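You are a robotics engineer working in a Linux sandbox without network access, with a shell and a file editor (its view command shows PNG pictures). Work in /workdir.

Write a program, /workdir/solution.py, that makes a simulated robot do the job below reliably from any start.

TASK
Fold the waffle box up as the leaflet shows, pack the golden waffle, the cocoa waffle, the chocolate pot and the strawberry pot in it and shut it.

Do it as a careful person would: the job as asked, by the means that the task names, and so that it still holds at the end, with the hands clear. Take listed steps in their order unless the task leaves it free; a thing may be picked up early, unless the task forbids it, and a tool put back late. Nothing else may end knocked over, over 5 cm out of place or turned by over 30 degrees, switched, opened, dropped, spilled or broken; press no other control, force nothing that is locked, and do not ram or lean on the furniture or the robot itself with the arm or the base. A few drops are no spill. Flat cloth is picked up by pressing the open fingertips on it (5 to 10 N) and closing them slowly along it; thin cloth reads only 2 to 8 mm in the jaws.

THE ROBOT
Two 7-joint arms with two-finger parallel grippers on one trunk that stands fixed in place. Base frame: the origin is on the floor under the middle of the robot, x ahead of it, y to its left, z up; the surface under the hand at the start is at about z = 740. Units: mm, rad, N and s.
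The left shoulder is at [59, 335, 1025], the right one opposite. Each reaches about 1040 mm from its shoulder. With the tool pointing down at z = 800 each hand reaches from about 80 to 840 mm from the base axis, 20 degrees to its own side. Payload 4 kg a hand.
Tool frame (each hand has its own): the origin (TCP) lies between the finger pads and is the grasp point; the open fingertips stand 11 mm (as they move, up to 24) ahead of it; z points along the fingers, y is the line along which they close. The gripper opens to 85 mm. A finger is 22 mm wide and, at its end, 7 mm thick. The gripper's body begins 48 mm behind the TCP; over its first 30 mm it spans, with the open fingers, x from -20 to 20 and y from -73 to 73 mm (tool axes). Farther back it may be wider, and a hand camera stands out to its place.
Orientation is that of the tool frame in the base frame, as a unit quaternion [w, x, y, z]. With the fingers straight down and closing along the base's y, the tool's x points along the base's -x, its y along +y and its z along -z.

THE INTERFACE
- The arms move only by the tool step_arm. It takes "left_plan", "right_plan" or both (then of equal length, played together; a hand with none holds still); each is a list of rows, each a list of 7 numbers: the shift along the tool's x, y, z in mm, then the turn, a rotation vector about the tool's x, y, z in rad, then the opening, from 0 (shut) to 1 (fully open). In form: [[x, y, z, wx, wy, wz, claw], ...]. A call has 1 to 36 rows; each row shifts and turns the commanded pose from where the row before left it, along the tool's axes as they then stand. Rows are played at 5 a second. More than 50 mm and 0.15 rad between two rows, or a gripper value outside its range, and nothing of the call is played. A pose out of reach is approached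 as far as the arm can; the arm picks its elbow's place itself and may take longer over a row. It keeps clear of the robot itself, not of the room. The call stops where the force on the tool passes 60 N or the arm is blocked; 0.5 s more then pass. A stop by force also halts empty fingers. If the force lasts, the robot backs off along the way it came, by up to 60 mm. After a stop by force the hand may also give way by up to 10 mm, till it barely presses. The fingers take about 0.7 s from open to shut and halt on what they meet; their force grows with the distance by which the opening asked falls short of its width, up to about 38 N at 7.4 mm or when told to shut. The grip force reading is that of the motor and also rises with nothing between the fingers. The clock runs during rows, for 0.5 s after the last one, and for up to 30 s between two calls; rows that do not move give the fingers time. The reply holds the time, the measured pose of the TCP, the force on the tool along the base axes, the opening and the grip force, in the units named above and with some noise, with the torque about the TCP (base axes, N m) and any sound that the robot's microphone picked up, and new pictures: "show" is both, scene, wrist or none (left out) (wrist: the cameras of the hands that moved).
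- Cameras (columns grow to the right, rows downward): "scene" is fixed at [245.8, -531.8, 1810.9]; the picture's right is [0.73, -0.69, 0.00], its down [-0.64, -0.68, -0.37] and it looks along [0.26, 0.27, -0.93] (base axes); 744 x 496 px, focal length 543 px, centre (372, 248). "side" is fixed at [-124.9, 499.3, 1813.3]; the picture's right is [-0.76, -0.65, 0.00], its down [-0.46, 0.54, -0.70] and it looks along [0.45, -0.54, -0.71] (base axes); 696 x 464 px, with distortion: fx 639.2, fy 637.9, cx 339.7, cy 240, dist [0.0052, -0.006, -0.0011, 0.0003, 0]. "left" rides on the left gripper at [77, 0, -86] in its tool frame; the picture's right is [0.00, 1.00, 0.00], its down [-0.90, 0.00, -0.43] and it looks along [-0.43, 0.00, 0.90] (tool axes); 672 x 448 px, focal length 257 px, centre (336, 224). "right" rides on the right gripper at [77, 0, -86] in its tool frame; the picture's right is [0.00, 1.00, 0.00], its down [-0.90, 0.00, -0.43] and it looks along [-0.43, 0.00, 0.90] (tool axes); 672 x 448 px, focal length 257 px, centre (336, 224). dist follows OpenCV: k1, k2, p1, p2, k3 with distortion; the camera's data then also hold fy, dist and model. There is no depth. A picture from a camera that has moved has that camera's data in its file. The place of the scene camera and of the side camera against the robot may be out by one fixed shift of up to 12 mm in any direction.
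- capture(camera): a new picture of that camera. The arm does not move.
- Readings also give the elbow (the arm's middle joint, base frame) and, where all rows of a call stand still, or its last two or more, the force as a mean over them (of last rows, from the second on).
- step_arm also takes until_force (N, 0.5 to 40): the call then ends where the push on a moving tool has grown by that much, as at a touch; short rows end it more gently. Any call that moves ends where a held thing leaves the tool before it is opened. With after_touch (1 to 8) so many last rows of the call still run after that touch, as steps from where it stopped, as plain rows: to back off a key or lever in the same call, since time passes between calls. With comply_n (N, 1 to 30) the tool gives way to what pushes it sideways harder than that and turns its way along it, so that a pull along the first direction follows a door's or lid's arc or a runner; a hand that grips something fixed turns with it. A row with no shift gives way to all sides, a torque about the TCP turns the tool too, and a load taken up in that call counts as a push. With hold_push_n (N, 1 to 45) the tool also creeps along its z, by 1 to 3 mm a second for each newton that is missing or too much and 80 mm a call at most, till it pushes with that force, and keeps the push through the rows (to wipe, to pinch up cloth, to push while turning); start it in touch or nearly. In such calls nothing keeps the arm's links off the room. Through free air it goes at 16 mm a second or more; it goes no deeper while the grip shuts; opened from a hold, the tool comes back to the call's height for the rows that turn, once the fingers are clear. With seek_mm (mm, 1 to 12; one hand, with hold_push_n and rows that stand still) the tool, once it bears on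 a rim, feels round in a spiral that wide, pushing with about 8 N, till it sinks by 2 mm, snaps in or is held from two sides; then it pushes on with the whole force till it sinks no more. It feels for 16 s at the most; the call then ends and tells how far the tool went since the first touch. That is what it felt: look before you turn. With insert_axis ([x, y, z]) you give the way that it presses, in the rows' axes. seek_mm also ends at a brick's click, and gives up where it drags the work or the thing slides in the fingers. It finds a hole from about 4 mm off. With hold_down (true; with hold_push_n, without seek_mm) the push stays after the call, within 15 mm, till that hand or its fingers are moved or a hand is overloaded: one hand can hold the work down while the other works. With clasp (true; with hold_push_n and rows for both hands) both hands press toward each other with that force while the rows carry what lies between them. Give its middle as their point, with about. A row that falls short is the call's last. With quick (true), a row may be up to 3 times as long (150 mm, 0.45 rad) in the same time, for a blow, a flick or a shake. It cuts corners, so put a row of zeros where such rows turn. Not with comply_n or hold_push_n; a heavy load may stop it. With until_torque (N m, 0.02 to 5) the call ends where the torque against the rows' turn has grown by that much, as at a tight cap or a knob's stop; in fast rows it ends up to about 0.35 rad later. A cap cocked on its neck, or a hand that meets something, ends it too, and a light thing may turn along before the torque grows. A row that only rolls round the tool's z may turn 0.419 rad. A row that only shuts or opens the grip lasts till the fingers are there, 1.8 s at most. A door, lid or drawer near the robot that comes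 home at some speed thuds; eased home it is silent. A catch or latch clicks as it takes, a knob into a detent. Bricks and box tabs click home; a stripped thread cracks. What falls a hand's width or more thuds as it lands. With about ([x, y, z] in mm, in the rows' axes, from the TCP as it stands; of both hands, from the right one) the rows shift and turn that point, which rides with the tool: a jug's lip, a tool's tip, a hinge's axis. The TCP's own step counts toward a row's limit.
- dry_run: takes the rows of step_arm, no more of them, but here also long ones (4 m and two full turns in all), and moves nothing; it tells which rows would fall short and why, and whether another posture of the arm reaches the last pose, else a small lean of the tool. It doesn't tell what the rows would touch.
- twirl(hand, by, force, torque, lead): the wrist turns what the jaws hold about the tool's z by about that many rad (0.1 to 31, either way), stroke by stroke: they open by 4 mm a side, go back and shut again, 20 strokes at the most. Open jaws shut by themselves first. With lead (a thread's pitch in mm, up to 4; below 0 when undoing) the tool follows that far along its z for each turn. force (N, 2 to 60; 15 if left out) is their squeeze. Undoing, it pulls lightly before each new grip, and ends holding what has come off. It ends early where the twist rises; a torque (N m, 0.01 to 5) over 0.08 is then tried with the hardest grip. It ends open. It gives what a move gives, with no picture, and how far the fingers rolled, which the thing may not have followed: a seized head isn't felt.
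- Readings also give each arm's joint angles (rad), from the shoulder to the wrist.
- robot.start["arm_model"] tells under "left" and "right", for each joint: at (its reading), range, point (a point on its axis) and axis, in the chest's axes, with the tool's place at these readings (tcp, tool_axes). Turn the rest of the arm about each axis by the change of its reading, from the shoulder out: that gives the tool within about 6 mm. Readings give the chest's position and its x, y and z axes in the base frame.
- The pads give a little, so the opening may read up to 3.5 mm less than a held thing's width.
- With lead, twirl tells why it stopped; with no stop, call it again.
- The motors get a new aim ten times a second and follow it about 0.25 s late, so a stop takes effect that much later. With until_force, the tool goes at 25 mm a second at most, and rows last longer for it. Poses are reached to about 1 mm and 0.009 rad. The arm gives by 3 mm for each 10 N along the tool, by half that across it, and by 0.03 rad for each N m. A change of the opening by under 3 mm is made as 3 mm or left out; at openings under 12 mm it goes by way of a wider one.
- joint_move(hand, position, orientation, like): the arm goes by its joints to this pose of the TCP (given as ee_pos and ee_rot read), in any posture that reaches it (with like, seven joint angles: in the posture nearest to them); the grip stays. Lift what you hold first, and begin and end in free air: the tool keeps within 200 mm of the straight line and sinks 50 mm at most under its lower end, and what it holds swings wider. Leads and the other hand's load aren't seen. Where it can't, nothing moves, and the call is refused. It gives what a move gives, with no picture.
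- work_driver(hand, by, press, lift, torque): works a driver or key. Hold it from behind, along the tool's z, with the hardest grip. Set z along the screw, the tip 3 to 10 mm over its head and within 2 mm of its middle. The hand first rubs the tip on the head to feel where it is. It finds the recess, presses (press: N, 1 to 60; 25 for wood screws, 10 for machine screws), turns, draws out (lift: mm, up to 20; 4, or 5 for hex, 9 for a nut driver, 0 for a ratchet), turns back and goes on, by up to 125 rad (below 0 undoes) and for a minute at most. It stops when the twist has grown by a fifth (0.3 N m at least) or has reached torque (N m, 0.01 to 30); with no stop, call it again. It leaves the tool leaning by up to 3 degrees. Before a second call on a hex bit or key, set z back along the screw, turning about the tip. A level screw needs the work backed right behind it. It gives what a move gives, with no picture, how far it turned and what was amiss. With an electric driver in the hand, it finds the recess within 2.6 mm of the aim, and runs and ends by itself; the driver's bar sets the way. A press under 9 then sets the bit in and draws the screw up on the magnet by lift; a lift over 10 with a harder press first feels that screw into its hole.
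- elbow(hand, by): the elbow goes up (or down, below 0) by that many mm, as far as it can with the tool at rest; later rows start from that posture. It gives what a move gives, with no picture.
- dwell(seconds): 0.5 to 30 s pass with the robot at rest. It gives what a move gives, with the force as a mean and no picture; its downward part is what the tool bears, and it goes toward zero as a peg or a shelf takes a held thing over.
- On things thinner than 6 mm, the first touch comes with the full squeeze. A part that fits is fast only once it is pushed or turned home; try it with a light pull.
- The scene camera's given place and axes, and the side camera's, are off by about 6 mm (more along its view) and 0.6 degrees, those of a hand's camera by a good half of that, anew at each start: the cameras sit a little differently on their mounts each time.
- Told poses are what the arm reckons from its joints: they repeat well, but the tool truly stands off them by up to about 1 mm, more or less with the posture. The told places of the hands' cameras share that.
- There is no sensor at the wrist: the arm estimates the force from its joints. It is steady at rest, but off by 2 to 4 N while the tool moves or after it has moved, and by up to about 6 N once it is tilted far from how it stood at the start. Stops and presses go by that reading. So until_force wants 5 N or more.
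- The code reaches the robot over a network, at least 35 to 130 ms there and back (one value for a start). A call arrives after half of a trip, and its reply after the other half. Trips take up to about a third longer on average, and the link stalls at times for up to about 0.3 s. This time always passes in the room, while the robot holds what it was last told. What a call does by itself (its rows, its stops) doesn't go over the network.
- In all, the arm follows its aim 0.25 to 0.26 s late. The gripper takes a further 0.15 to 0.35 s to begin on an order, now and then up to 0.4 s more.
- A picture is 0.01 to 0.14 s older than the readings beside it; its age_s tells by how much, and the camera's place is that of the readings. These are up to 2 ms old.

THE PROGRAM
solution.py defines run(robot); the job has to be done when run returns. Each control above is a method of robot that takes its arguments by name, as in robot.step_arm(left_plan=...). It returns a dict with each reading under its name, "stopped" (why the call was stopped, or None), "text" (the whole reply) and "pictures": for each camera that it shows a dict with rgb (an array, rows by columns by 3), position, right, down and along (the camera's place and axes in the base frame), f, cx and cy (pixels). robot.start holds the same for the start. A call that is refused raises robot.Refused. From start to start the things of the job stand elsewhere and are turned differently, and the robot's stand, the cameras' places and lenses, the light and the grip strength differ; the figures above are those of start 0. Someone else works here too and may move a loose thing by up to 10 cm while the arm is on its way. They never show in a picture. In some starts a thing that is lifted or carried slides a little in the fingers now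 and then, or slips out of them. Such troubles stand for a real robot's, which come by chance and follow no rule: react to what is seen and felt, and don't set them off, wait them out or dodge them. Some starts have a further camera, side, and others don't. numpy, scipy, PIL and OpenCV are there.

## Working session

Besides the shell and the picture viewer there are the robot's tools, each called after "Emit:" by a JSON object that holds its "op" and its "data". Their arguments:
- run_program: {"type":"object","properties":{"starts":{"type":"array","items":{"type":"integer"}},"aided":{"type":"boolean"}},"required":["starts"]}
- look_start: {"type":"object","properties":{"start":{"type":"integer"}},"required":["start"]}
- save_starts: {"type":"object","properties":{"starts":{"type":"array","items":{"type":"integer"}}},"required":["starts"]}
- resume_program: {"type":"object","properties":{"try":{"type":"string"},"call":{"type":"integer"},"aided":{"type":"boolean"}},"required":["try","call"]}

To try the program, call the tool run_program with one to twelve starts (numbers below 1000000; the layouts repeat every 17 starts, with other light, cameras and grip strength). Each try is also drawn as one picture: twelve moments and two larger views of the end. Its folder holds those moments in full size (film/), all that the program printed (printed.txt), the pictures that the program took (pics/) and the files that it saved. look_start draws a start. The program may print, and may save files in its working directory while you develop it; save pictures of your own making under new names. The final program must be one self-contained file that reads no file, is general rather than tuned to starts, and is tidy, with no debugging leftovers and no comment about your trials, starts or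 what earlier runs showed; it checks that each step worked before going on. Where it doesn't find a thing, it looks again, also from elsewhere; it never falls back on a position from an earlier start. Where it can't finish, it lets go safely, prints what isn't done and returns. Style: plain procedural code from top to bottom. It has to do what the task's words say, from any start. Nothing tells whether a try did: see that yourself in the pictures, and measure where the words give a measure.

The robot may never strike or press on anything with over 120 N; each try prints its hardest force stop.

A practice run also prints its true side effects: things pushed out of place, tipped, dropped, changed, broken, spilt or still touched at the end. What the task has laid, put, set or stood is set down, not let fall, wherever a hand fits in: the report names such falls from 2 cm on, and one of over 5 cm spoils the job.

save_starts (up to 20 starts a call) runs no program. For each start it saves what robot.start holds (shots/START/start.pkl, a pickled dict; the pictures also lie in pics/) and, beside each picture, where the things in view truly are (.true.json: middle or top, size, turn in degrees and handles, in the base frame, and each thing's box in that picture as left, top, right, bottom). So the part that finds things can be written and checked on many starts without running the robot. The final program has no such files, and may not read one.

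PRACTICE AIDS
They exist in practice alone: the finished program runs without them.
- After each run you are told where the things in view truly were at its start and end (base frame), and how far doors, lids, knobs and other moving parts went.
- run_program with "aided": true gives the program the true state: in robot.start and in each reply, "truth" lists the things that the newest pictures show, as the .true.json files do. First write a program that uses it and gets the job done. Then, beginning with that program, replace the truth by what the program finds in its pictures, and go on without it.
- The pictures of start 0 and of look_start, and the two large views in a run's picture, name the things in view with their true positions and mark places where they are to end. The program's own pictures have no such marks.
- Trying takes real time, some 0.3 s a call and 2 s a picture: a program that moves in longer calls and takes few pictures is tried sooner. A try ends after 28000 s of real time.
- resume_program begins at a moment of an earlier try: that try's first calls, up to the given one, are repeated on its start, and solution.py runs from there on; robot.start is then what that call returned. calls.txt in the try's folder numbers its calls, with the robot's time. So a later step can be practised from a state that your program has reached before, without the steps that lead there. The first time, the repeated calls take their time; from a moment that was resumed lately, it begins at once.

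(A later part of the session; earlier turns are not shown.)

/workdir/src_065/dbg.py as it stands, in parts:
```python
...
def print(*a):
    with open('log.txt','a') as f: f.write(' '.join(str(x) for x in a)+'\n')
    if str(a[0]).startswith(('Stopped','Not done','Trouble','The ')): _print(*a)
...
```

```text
truly, at the start (base frame, mm): waffle box middle [365.0, -75.0, 741.0], turned -178.0 degrees; golden waffle middle [532.0, 246.0, 754.0], turned -87.0 degrees; waffle box inside top [365.0, -76.0, 742.0], turned -178.0 degrees; cocoa waffle middle [444.0, 249.0, 754.0], turned -96.0 degrees; chocolate pot middle [361.0, 294.0, 755.0], turned -92.0 degrees; strawberry pot middle [358.0, 210.0, 755.0], turned -92.0 degrees; waffle box front wall middle [361.0, 45.0, 741.0], turned to -0.0 degrees (shut 90.0, open 0.0); waffle box wall top middle [360.0, 74.0, 741.0], turned to -0.0 degrees (shut 90.0, open 0.0); order tray middle [447.0, 249.0, 746.0], turned -92.0 degrees; waffle box left side middle [480.0, -71.0, 741.0], turned to -0.0 degrees (shut 90.0, open 0.0); waffle box left front ear middle [476.0, 48.0, 741.0], turned to -0.0 degrees (shut 90.0, open 0.0); waffle box inner wall middle [359.0, 103.0, 741.0], turned to 0.0 degrees (shut 90.0, open 0.0); waffle box right side middle [249.0, -79.0, 741.0], turned to -0.0 degrees (shut 90.0, open 0.0); waffle box right front ear middle [246.0, 40.0, 741.0], turned to -0.0 degrees (shut 90.0, open 0.0); waffle box back wall middle [369.0, -194.0, 741.0], turned to -0.0 degrees (shut 90.0, open 0.0); waffle box left back ear middle [484.0, -189.0, 741.0], turned to 0.0 degrees (shut 90.0, open 0.0)
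truly, at the end (base frame, mm): waffle box middle [418.0, -91.0, 741.0], turned -174.0 degrees; golden waffle middle [396.0, -131.0, 752.0], turned 5.0 degrees; waffle box inside top [418.0, -92.0, 742.0], turned -174.0 degrees; cocoa waffle middle [387.0, -64.0, 752.0], turned 6.0 degrees; chocolate pot middle [471.0, -120.0, 753.0], turned -41.0 degrees; strawberry pot middle [464.0, -56.0, 753.0], turned -42.0 degrees; order tray middle [447.0, 249.0, 746.0], turned -92.0 degrees; waffle box wall top middle [409.0, -2.0, 795.0], turned to 85.3 degrees (shut 90.0, open 0.0); waffle box front wall middle [409.0, 1.0, 768.0], turned to 89.5 degrees (shut 90.0, open 0.0); waffle box left front ear middle [468.0, 4.0, 768.0], turned to 89.6 degrees (shut 90.0, open 0.0); waffle box inner wall middle [409.0, -4.0, 769.0], turned to 93.9 degrees (shut 90.0, open 0.0); waffle box back wall middle [427.0, -183.0, 768.0], turned to 90.0 degrees (shut 90.0, open 0.0); waffle box right back ear middle [367.0, -187.0, 768.0], turned to 89.6 degrees (shut 90.0, open 0.0); waffle box lid flap middle [409.0, -7.0, 766.0], turned to 88.3 degrees (shut 90.0, open 0.0); waffle box left back ear middle [486.0, -175.0, 768.0], turned to 89.6 degrees (shut 90.0, open 0.0); waffle box leaflet middle [755.0, -316.0, 873.0], turned -79.0 degrees
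truly, parts that move: waffle box front wall turns from 90 (shut) to 0 (open) degrees: -0 at the start, -0.1 to 90.5 on the way, 89.5 at the end; waffle box wall top turns from 90 (shut) to 0 (open) degrees: -0 at the start, -0 to 90.2 on the way, 85.3 at the end; waffle box left side turns from 90 (shut) to 0 (open) degrees: -0 at the start, -0 to 143.9 on the way, 89.4 at the end; waffle box left front ear turns from 90 (shut) to 0 (open) degrees: -0 at the start, -12.4 to 145.9 on the way, 89.6 at the end; waffle box inner wall turns from 90 (shut) to 0 (open) degrees: 0 at the start, 0 to 156.3 on the way, 93.9 at the end; waffle box right side turns from 90 (shut) to 0 (open) degrees: -0 at the start, -0 to 143 on the way, 89.4 at the end; waffle box right front ear turns from 90 (shut) to 0 (open) degrees: -0 at the start, -10.6 to 147.5 on the way, 89.6 at the end; waffle box back wall turns from 90 (shut) to 0 (open) degrees: -0 at the start, -0.2 to 90.4 on the way, 90 at the end

start 146: the program ran to its end; ended at 571 s after 244 calls; force stops 0; side effects: none; picture: runs/077_start146/film.png
truly, at the start (base frame, mm): waffle box middle [480.0, -144.0, 741.0], turned 156.0 degrees; golden waffle middle [580.0, 197.0, 754.0], turned -96.0 degrees; waffle box inside top [480.0, -145.0, 742.0], turned 156.0 degrees; cocoa waffle middle [493.0, 213.0, 754.0], turned -105.0 degrees; chocolate pot middle [418.0, 270.0, 755.0], turned -101.0 degrees; strawberry pot middle [402.0, 188.0, 755.0], turned -101.0 degrees; waffle box right side middle [375.0, -97.0, 741.0], turned to -0.0 degrees (shut 90.0, open 0.0); waffle box front wall middle [529.0, -35.0, 741.0], turned to -0.0 degrees (shut 90.0, open 0.0); waffle box right front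 ear middle [423.0, 12.0, 741.0], turned to -0.0 degrees (shut 90.0, open 0.0); waffle box wall top middle [541.0, -8.0, 741.0], turned to -0.0 degrees (shut 90.0, open 0.0); waffle box inner wall middle [552.0, 18.0, 741.0], turned to -0.0 degrees (shut 90.0, open 0.0); waffle box left side middle [586.0, -191.0, 741.0], turned to -0.0 degrees (shut 90.0, open 0.0); order tray middle [496.0, 213.0, 746.0], turned -101.0 degrees; waffle box left front ear middle [634.0, -82.0, 741.0], turned to -0.0 degrees (shut 90.0, open 0.0); waffle box back wall middle [432.0, -253.0, 741.0], turned to -0.0 degrees (shut 90.0, open 0.0); waffle box right back ear middle [327.0, -205.0, 741.0], turned to 0.0 degrees (shut 90.0, open 0.0)
truly, at the end (base frame, mm): waffle box middle [450.0, -123.0, 741.0], turned 180.0 degrees; golden waffle middle [423.0, -163.0, 752.0], turned 0.0 degrees; waffle box inside top [450.0, -124.0, 742.0], turned 180.0 degrees; cocoa waffle middle [423.0, -94.0, 752.0], turned 0.0 degrees; chocolate pot middle [499.0, -159.0, 753.0], turned -56.0 degrees; strawberry pot middle [500.0, -95.0, 753.0], turned -56.0 degrees; order tray middle [496.0, 213.0, 746.0], turned -101.0 degrees; waffle box wall top middle [451.0, -33.0, 795.0], turned to 86.5 degrees (shut 90.0, open 0.0); waffle box front wall middle [451.0, -31.0, 768.0], turned to 89.5 degrees (shut 90.0, open 0.0); waffle box inner wall middle [451.0, -36.0, 769.0], turned to 92.7 degrees (shut 90.0, open 0.0); waffle box right front ear middle [391.0, -33.0, 768.0], turned to 89.6 degrees (shut 90.0, open 0.0); waffle box lid flap middle [451.0, -39.0, 766.0], turned to 88.3 degrees (shut 90.0, open 0.0); waffle box back wall middle [450.0, -215.0, 768.0], turned to 90.0 degrees (shut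 90.0, open 0.0); waffle box left front ear middle [510.0, -33.0, 768.0], turned to 89.6 degrees (shut 90.0, open 0.0); waffle box right back ear middle [390.0, -213.0, 768.0], turned to 89.6 degrees (shut 90.0, open 0.0); waffle box left back ear middle [510.0, -213.0, 768.0], turned to 89.6 degrees (shut 90.0, open 0.0)
truly, parts that move: waffle box right side turns from 90 (shut) to 0 (open) degrees: -0 at the start, -0 to 144.1 on the way, 89.1 at the end; waffle box front wall turns from 90 (shut) to 0 (open) degrees: -0 at the start, -0.1 to 90.5 on the way, 89.5 at the end; waffle box right front ear turns from 90 (shut) to 0 (open) degrees: -0 at the start, -12.8 to 147.5 on the way, 89.6 at the end; waffle box wall top turns from 90 (shut) to 0 (open) degrees: -0 at the start, -0 to 88.2 on the way, 86.5 at the end; waffle box inner wall turns from 90 (shut) to 0 (open) degrees: -0 at the start, -0 to 156.1 on the way, 92.7 at the end; waffle box left side turns from 90 (shut) to 0 (open) degrees: -0 at the start, -0 to 142.4 on the way, 89.4 at the end; waffle box left front ear turns from 90 (shut) to 0 (open) degrees: -0 at the start, -9.4 to 147.9 on the way, 89.6 at the end; waffle box back wall turns from 90 (shut) to 0 (open) degrees: -0 at the start, -0.3 to 90.4 on the way, 90 at the end

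start 147: the program ran to its end; ended at 582 s after 250 calls; force stops 0; side effects: none; picture: runs/077_start147/film.png
truly, at the start (base frame, mm): waffle box middle [539.0, -197.0, 741.0], turned 171.0 degrees; golden waffle middle [620.0, 149.0, 754.0], turned -98.0 degrees; waffle box inside top [539.0, -199.0, 742.0], turned 171.0 degrees; cocoa waffle middle [534.0, 169.0, 754.0], turned -107.0 degrees; chocolate pot middle [461.0, 230.0, 755.0], turned -103.0 degrees; strawberry pot middle [442.0, 148.0, 755.0], turned -103.0 degrees; waffle box right side middle [425.0, -179.0, 741.0], turned to -0.0 degrees (shut 90.0, open 0.0); order tray middle [537.0, 169.0, 746.0], turned -103.0 degrees; waffle box front wall middle [558.0, -80.0, 741.0], turned to -0.0 degrees (shut 90.0, open 0.0); waffle box back wall middle [521.0, -315.0, 741.0], turned to -0.0 degrees (shut 90.0, open 0.0); waffle box right front ear middle [444.0, -62.0, 741.0], turned to -0.0 degrees (shut 90.0, open 0.0); waffle box wall top middle [563.0, -51.0, 741.0], turned to -0.0 degrees (shut 90.0, open 0.0); waffle box left side middle [654.0, -216.0, 741.0], turned to -0.0 degrees (shut 90.0, open 0.0); waffle box right back ear middle [407.0, -297.0, 741.0], turned to 0.0 degrees (shut 90.0, open 0.0); waffle box inner wall middle [567.0, -22.0, 741.0], turned to -0.0 degrees (shut 90.0, open 0.0); waffle box left front ear middle [672.0, -98.0, 741.0], turned to -0.0 degrees (shut 90.0, open 0.0)
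truly, at the end (base frame, mm): waffle box middle [478.0, -127.0, 741.0], turned 180.0 degrees; golden waffle middle [451.0, -166.0, 752.0], turned 2.0 degrees; waffle box inside top [478.0, -128.0, 742.0], turned 180.0 degrees; cocoa waffle middle [449.0, -98.0, 752.0], turned -1.0 degrees; chocolate pot middle [526.0, -162.0, 753.0], turned -58.0 degrees; strawberry pot middle [526.0, -97.0, 753.0], turned -58.0 degrees; order tray middle [537.0, 169.0, 746.0], turned -103.0 degrees; waffle box wall top middle [479.0, -37.0, 795.0], turned to 83.5 degrees (shut 90.0, open 0.0); waffle box right front ear middle [419.0, -37.0, 768.0], turned to 89.6 degrees (shut 90.0, open 0.0); waffle box front wall middle [479.0, -35.0, 768.0], turned to 89.5 degrees (shut 90.0, open 0.0); waffle box inner wall middle [479.0, -40.0, 769.0], turned to 95.7 degrees (shut 90.0, open 0.0); waffle box back wall middle [478.0, -219.0, 768.0], turned to 90.0 degrees (shut 90.0, open 0.0); waffle box right back ear middle [418.0, -216.0, 768.0], turned to 89.6 degrees (shut 90.0, open 0.0); waffle box lid flap middle [479.0, -42.0, 766.0], turned to 88.3 degrees (shut 90.0, open 0.0); waffle box left front ear middle [538.0, -37.0, 768.0], turned to 89.6 degrees (shut 90.0, open 0.0); waffle box left back ear middle [538.0, -217.0, 768.0], turned to 89.6 degrees (shut 90.0, open 0.0)
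truly, parts that move: waffle box right side turns from 90 (shut) to 0 (open) degrees: -0 at the start, -0 to 143 on the way, 89.4 at the end; waffle box front wall turns from 90 (shut) to 0 (open) degrees: -0 at the start, -0.1 to 90.5 on the way, 89.5 at the end; waffle box back wall turns from 90 (shut) to 0 (open) degrees: -0 at the start, -0.2 to 90.4 on the way, 90 at the end; waffle box right front ear turns from 90 (shut) to 0 (open) degrees: -0 at the start, -10.5 to 149.5 on the way, 89.6 at the end; waffle box wall top turns from 90 (shut) to 0 (open) degrees: -0 at the start, -0 to 87.8 on the way, 83.5 at the end; waffle box left side turns from 90 (shut) to 0 (open) degrees: -0 at the start, -0 to 142.1 on the way, 89.3 at the end; waffle box right back ear turns from 90 (shut) to 0 (open) degrees: 0 at the start, -10.5 to 147 on the way, 89.6 at the end; waffle box inner wall turns from 90 (shut) to 0 (open) degrees: -0 at the start, -0 to 156.3 on the way, 95.7 at the end
```

```bash
cd /workdir && ./sm2 077 | cut -c1-420
```

```text
077_start136 L 0 ['246'] presses 1 F 33.0 wt ['85'] miss 2.6 lost 0 | fsi87/83 iwa93/92 ffl78/74 fwi99/92 lli32/28 lli89/92 | #189 row 6 (left hand): the held thing left the tool;
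077_start137 L 1 ['241'] presses 1 F 39.0 wt ['86'] miss 3.8 lost 0 | fsi84/83 iwa90/92 ffl75/73 fwi96/92 lli32/28 lli89/92 | #183 row 6 (left hand): the held thing left the tool;
077_start138 L 2 ['248'] presses 1 F 32.0 wt ['84'] miss 6.9 lost 0 | fsi87/83 iwa93/92 ffl75/70 fwi96/90 lli36/22 lli89/92 | #189 row 6 (left hand): the held thing left the tool;
077_start139 L 3 ['260'] presses 1 F 35.0 wt ['84'] miss 2.9 lost 0 | fsi87/84 iwa87/92 ffl78/74 fwi99/94 lli32/30 lli89/92 | Trouble: the food slipped in the fingers. #103 row 3 (left hand): the held thing left the tool; #105 row 7 (left hand): the held thing left the tool; #186 row 1 (left hand): the held thing left the tool;
077_start140 L 4 ['256'] presses 1 F 38.0 wt ['85'] miss 2.8 lost 0 | fsi87/84 iwa90/92 ffl75/74 fwi9/8 fwi96/93 lli36/32 lli89/92 | #198 row 6 (left hand): the held thing left the tool;
077_start141 L 5 ['260'] presses 1 F 34.0 wt ['84'] miss 2.5 lost 0 | fsi87/84 iwa90/92 ffl78/74 fwi96/92 lli36/28 lli89/92 | Trouble: the food slipped in the fingers. #191 row 24 (left hand): the held thing left the tool #203 row 6 (left hand): the held thing left the tool;
077_start142 L 6 ['246'] presses 1 F 35.0 wt ['86'] miss 3.3 lost 0 | fsi87/84 iwa96/92 ffl75/73 fwi96/92 lli32/28 lli89/92 | #189 row 5 (left hand): the held thing left the tool;
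077_start143 L 7 ['251'] presses 1 F 32.0 wt ['85'] miss 3.0 lost 0 | fsi87/83 iwa93/92 ffl75/72 fwi96/92 lli36/26 lli89/92 | #190 row 7 (left hand): the held thing left the tool;
077_start144 L 8 ['246'] presses 1 F 31.0 wt ['85'] miss 3.4 lost 0 | fsi87/83 iwa90/92 ffl78/73 fwi96/92 lli36/26 lli89/92 | #189 row 7 (left hand): the held thing left the tool;
077_start145 L 9 ['247'] presses 1 F 59.0 wt ['85'] miss 2.3 lost 0 | fsi87/84 iwa93/92 ffl78/75 fwi99/94 lli36/31 lli89/92 | #117 row 7 (left hand): the held thing left the tool; #189 row 5 (left hand): the held thing left the tool; #204 row 6 (left hand): the held thing left the tool;
077_start146 L 10 ['244'] presses 1 F 41.0 wt ['87'] miss 2.3 lost 0 | fsi87/83 iwa96/92 ffl78/73 fwi96/93 lli36/27 lli89/92 | #201 row 6 (left hand): the held thing left the tool; #224 row 6 (left hand): the force on the tool changed
077_start147 L 11 ['250'] presses 1 F 35.0 wt ['84'] miss 3.8 lost 0 | fsi87/83 iwa93/92 ffl78/74 fwi96/92 lli32/28 lli89/92 | #189 row 8 (left hand): the held thing left the tool;
```

```bash
cd /workdir && ./lp 077_start139 7 7 130 | grep -v 'capt' | sed -n '4,26p'; echo; ./lp 077_start141 7 7 130 | grep -v 'capt' | sed -n '4,26p'; echo; ./lp 077_start145 4 4 130 | tail -11; echo; grep -n 'track_box\|^==' runs/077_start138/log.txt | cut -c1-100
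```

```text
  > see_food golden waffle None
  > see_food golden waffle 525.9,112.1 yaw 86 MISS -2.1,-1.9
#178 L 119,298,88 F=1,-1,0 w=67.3/0.1
  > see_food golden waffle 528.7,114.7 yaw 96 MISS 0.7,0.7
#180 L 123,301,88 F=1,-1,-1 w=67.3/0.1
  > see_food golden waffle 528.4,114.8 yaw 96 MISS 0.4,0.8
#182 L 122,301,61 F=1,-0,-1 w=67.3/0.1
#183 L 123,301,34 F=1,-1,-1 w=67.3/0.0
#184 L 123,301,34 F=1,-1,-1 w=50.0/1.2
#185 L 123,301,45 F=1,-2,0 w=48.2/0.1
#186 L 122,301,56 F=1,-0,-0 w=49.3/0.1 STOP stopped in row 1 (left hand): the held thing left the tool; the commanded pose is now 
Trouble: the food slipped in the fingers.
#187 L 122,301,61 F=0,-0,-0 w=49.3/0.0
#188 L 122,301,50 F=1,-2,-0 w=49.3/0.1
#189 L 122,301,120 F=1,-1,-0 w=57.2/0.0
#190 L -0,57,244 F=1,-1,0 w=85.3/0.1
  > track_box True box 410.2,-188.0,0.8 MISS 0.2,0.2,-0.1
  > see_food golden waffle None
  > see_food golden waffle 526.4,112.6 yaw 86 MISS -2.6,-1.4
#192 L 120,299,88 F=1,-0,-2 w=67.3/0.1
  > see_food golden waffle 529.1,115.0 yaw 95 MISS 0.1,1.0
#194 L 123,301,89 F=1,-0,-1 w=67.3/0.0
  > see_food golden waffle 528.9,115.2 yaw 96 MISS -0.1,1.2

  > see_food golden waffle None
  > see_food golden waffle 524.2,145.2 yaw 79 MISS -1.8,2.2
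#183 L 152,357,89 F=-0,-1,-0 w=67.2/0.1 bw=26
  > see_food golden waffle 526.6,143.9 yaw 89 MISS 0.6,0.9
#185 L 155,356,88 F=-0,-1,1 w=67.2/0.2
  > see_food golden waffle 526.5,144.4 yaw 89 MISS 0.5,1.4
#187 L 155,356,62 F=1,-1,1 w=67.2/0.0
#188 L 155,356,34 F=-0,-0,1 w=67.2/0.0
#189 L 155,356,34 F=0,-0,3 w=49.6/1.8
#190 L 155,356,46 F=0,-2,-1 w=49.6/0.8
#191 L -29,-34,96 F=0,-1,0 w=49.6/1.1 STOP stopped in row 24 (left hand): the held thing left the tool; the commanded pose is now 
Trouble: the food slipped in the fingers.
#192 L 154,355,62 F=0,-2,-0 w=49.6/1.2
#193 L 154,356,51 F=0,-1,-0 w=49.6/1.0
#194 L 154,356,120 F=0,0,-1 w=57.5/0.0
#195 L 0,57,244 F=-0,-1,-0 w=85.3/0.2
  > track_box True box 374.3,-211.8,0.4 MISS 0.0,1.2,0.3
  > see_food golden waffle None
  > see_food golden waffle 525.0,144.4 yaw 80 MISS -1.0,1.4
#197 L 153,355,88 F=-0,-1,0 w=67.2/0.1
  > see_food golden waffle 527.3,144.2 yaw 89 MISS 1.3,1.2
#199 L 155,355,88 F=-0,-1,1 w=67.2/0.0
  > see_food golden waffle 526.9,144.2 yaw 89 MISS 0.9,1.2

#117 L -0,85,67 F=-2,-1,1 w=28.8/0.1 ns=84 fw=90 wt=7 iw=107 STOP stopped in row 7 (left hand): the held thing left the tool; the 
#118 R -1,-78,23 F=-2,-4,31 w=0.0/19.8 fs=84
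#119 L 0,89,56 F=-0,-2,12 w=6.0/21.9 fs=88 ns=88 wt=54 iw=126
#120 L -0,88,52 F=0,-4,-0 w=8.8/1.9 wt=47
#121 L 21,89,41 F=-2,-1,-0 w=8.8/1.4 wt=49 iw=128
#122 L 22,89,27 F=-8,-0,43 w=8.4/0.1 wt=74 iw=105
#123 L 22,90,27 F=-8,-2,59 w=6.8/29.2 wt=78 iw=102
#124 L 22,90,27 F=-5,2,39 w=14.0/0.0 wt=90 iw=90 heard: click, click
#125 L 22,91,34 F=-0,2,-1 w=13.6/0.1 wt=87 iw=92
#126 L -8,90,104 F=1,1,-2 w=40.8/0.2
#127 L 33,329,269 F=2,-1,-1 w=85.2/0.0

1:== 0 call 0 t 0.0
6:  > track_box True box 490.0,-180.4,-28.9 MISS -2.2,2.8,-0.3
21:== 1 call 18 t 44.8
28:  > track_box True box 491.1,-182.0,-28.9 MISS -1.1,1.2,-0.3
44:  > track_box True box 489.2,-182.3,-29.0 MISS -2.0,0.9,-0.3
52:  > track_box True box 482.6,-230.3,-0.5 MISS -2.2,1.7,-0.5
60:  > track_box True box 483.1,-231.5,-0.5 MISS -1.7,0.5,-0.5
71:== 2 call 58 t 138.1
84:== 3 call 68 t 164.4
92:  > track_box True box 482.9,-231.5,-1.0 MISS -1.5,0.5,-0.2
113:== 4 call 93 t 223.1
140:== 5 call 118 t 283.9
146:  > track_box True box 481.4,-231.1,-1.5 MISS -3.2,0.9,-0.0
154:  > track_box True box 470.9,-134.1,-0.1 MISS -3.9,-0.1,-0.1
162:  > track_box True box 472.4,-135.7,-0.1 MISS -2.4,-1.4,-0.1
193:== 6 call 161 t 378.6
201:  > track_box True box 472.1,-136.3,-0.2 MISS -3.3,-2.5,0.2
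215:== 7 call 180 t 426.2
218:  > track_box True box 473.6,-131.6,-0.9 MISS -0.8,1.1,-0.6
237:  > track_box True box 473.4,-131.5,-0.7 MISS -1.0,1.2,-0.4
253:  > track_box True box 472.0,-130.5,-0.6 MISS -2.4,1.2,-0.2
273:  > track_box True box 472.1,-130.5,-0.6 MISS -2.2,1.2,-0.3
291:  > track_box True box 472.0,-130.7,-0.6 MISS -2.4,1.1,-0.2
296:== 8 call 231 t 529.9
314:  > track_box True box 468.2,-126.7,-0.7 MISS -6.9,0.3,-0.7
317:== end call 248 t 585.4 real 336
```

View /workdir/runs/077_start141/film.png

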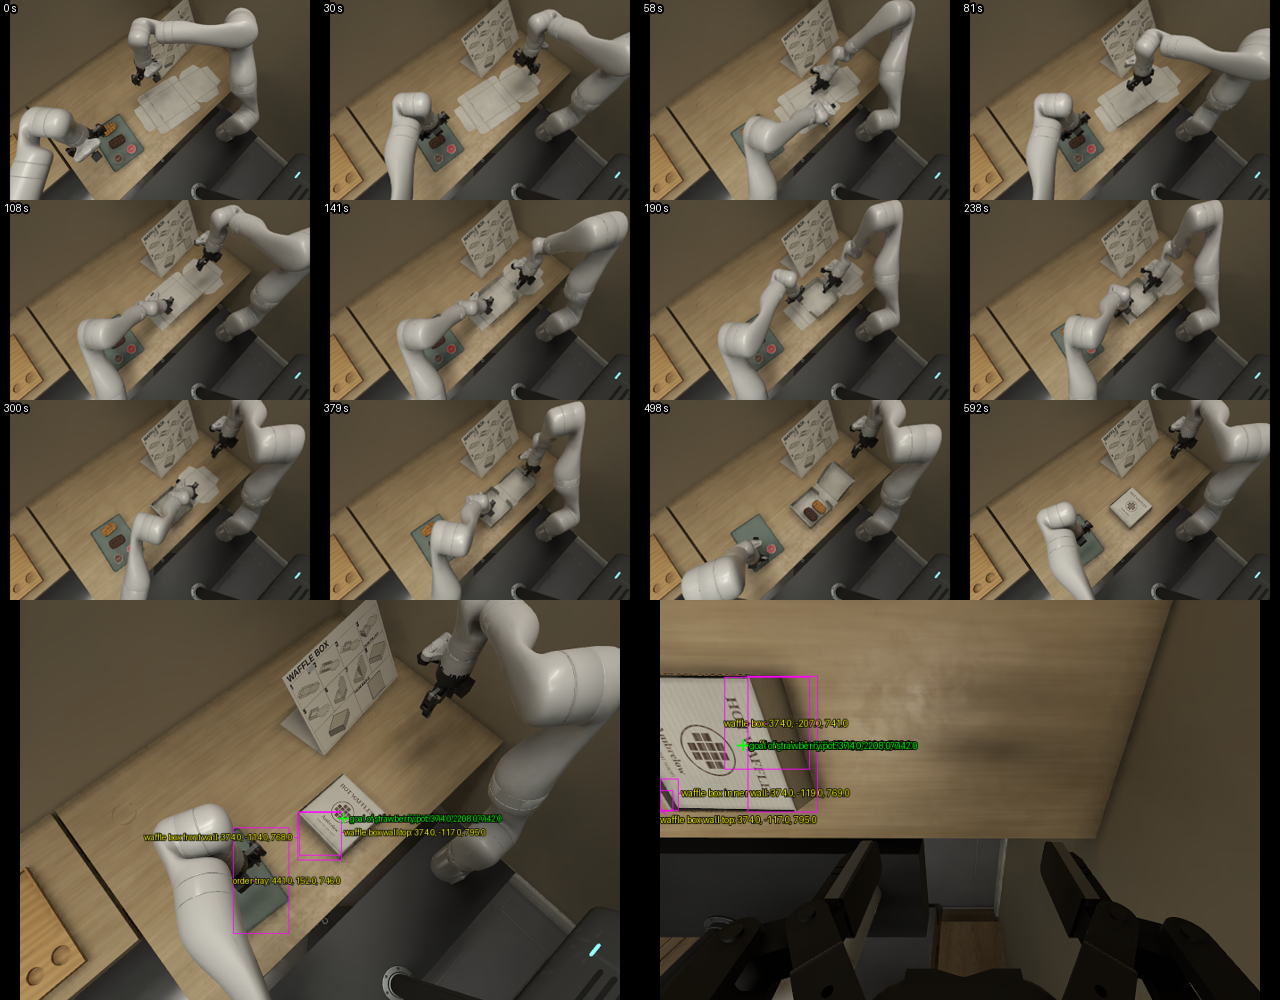

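```bash
cd /workdir && cp -r src src_077 && echo "clicks outside the latch press:" && for d in runs/065* runs/077*; do awk '/^== /{s=$2} /click/{c[s]+=gsub(/click/,"click")} END{for(k in c) printf "step%s:%d ",k,c[k]}' $d/log.txt; done; echo; echo "grip readings while carrying / empty:"; python3 - <<'E'
import glob,re
held=[];empty=[]
for d in sorted(glob.glob('/workdir/runs/07[3-7]*')):
    t=open(d+'/log.txt').read();t=t[t.find('== 7'):t.find('== 8')]
    for m in re.finditer(r'step L (-?\d+),(-?\d+),(\d+) F=\S+ w=([\d.]+)/([\d.]+)',t):
        u,v,z,w,f=map(float,m.groups())
        if 55<z<63 and v<40 and w<54: held.append(f)
        if w>56 and z<130: empty.append(f)
import numpy as np
print(len(held),np.sort(held)[:12],len(empty),np.sort(empty)[-12:])
E
```

```text
clicks outside the latch press:
step4:2 step4:2 step4:2 step4:2 step4:2 step4:2 step4:2 step4:2 step4:2 step4:2 step4:2 step4:2 step4:2 step4:2 step4:2 step4:2 step4:2 step4:2 step4:2 step4:2 step4:2 step4:2 step4:2 step4:2 
grip readings while carrying / empty:
55 [0.4 0.5 0.5 0.6 0.7 0.8 0.8 0.8 0.8 0.8 0.9 0.9] 244 [0.2 0.2 0.2 0.2 0.2 0.2 0.2 0.2 0.2 0.2 0.2 0.2]
```

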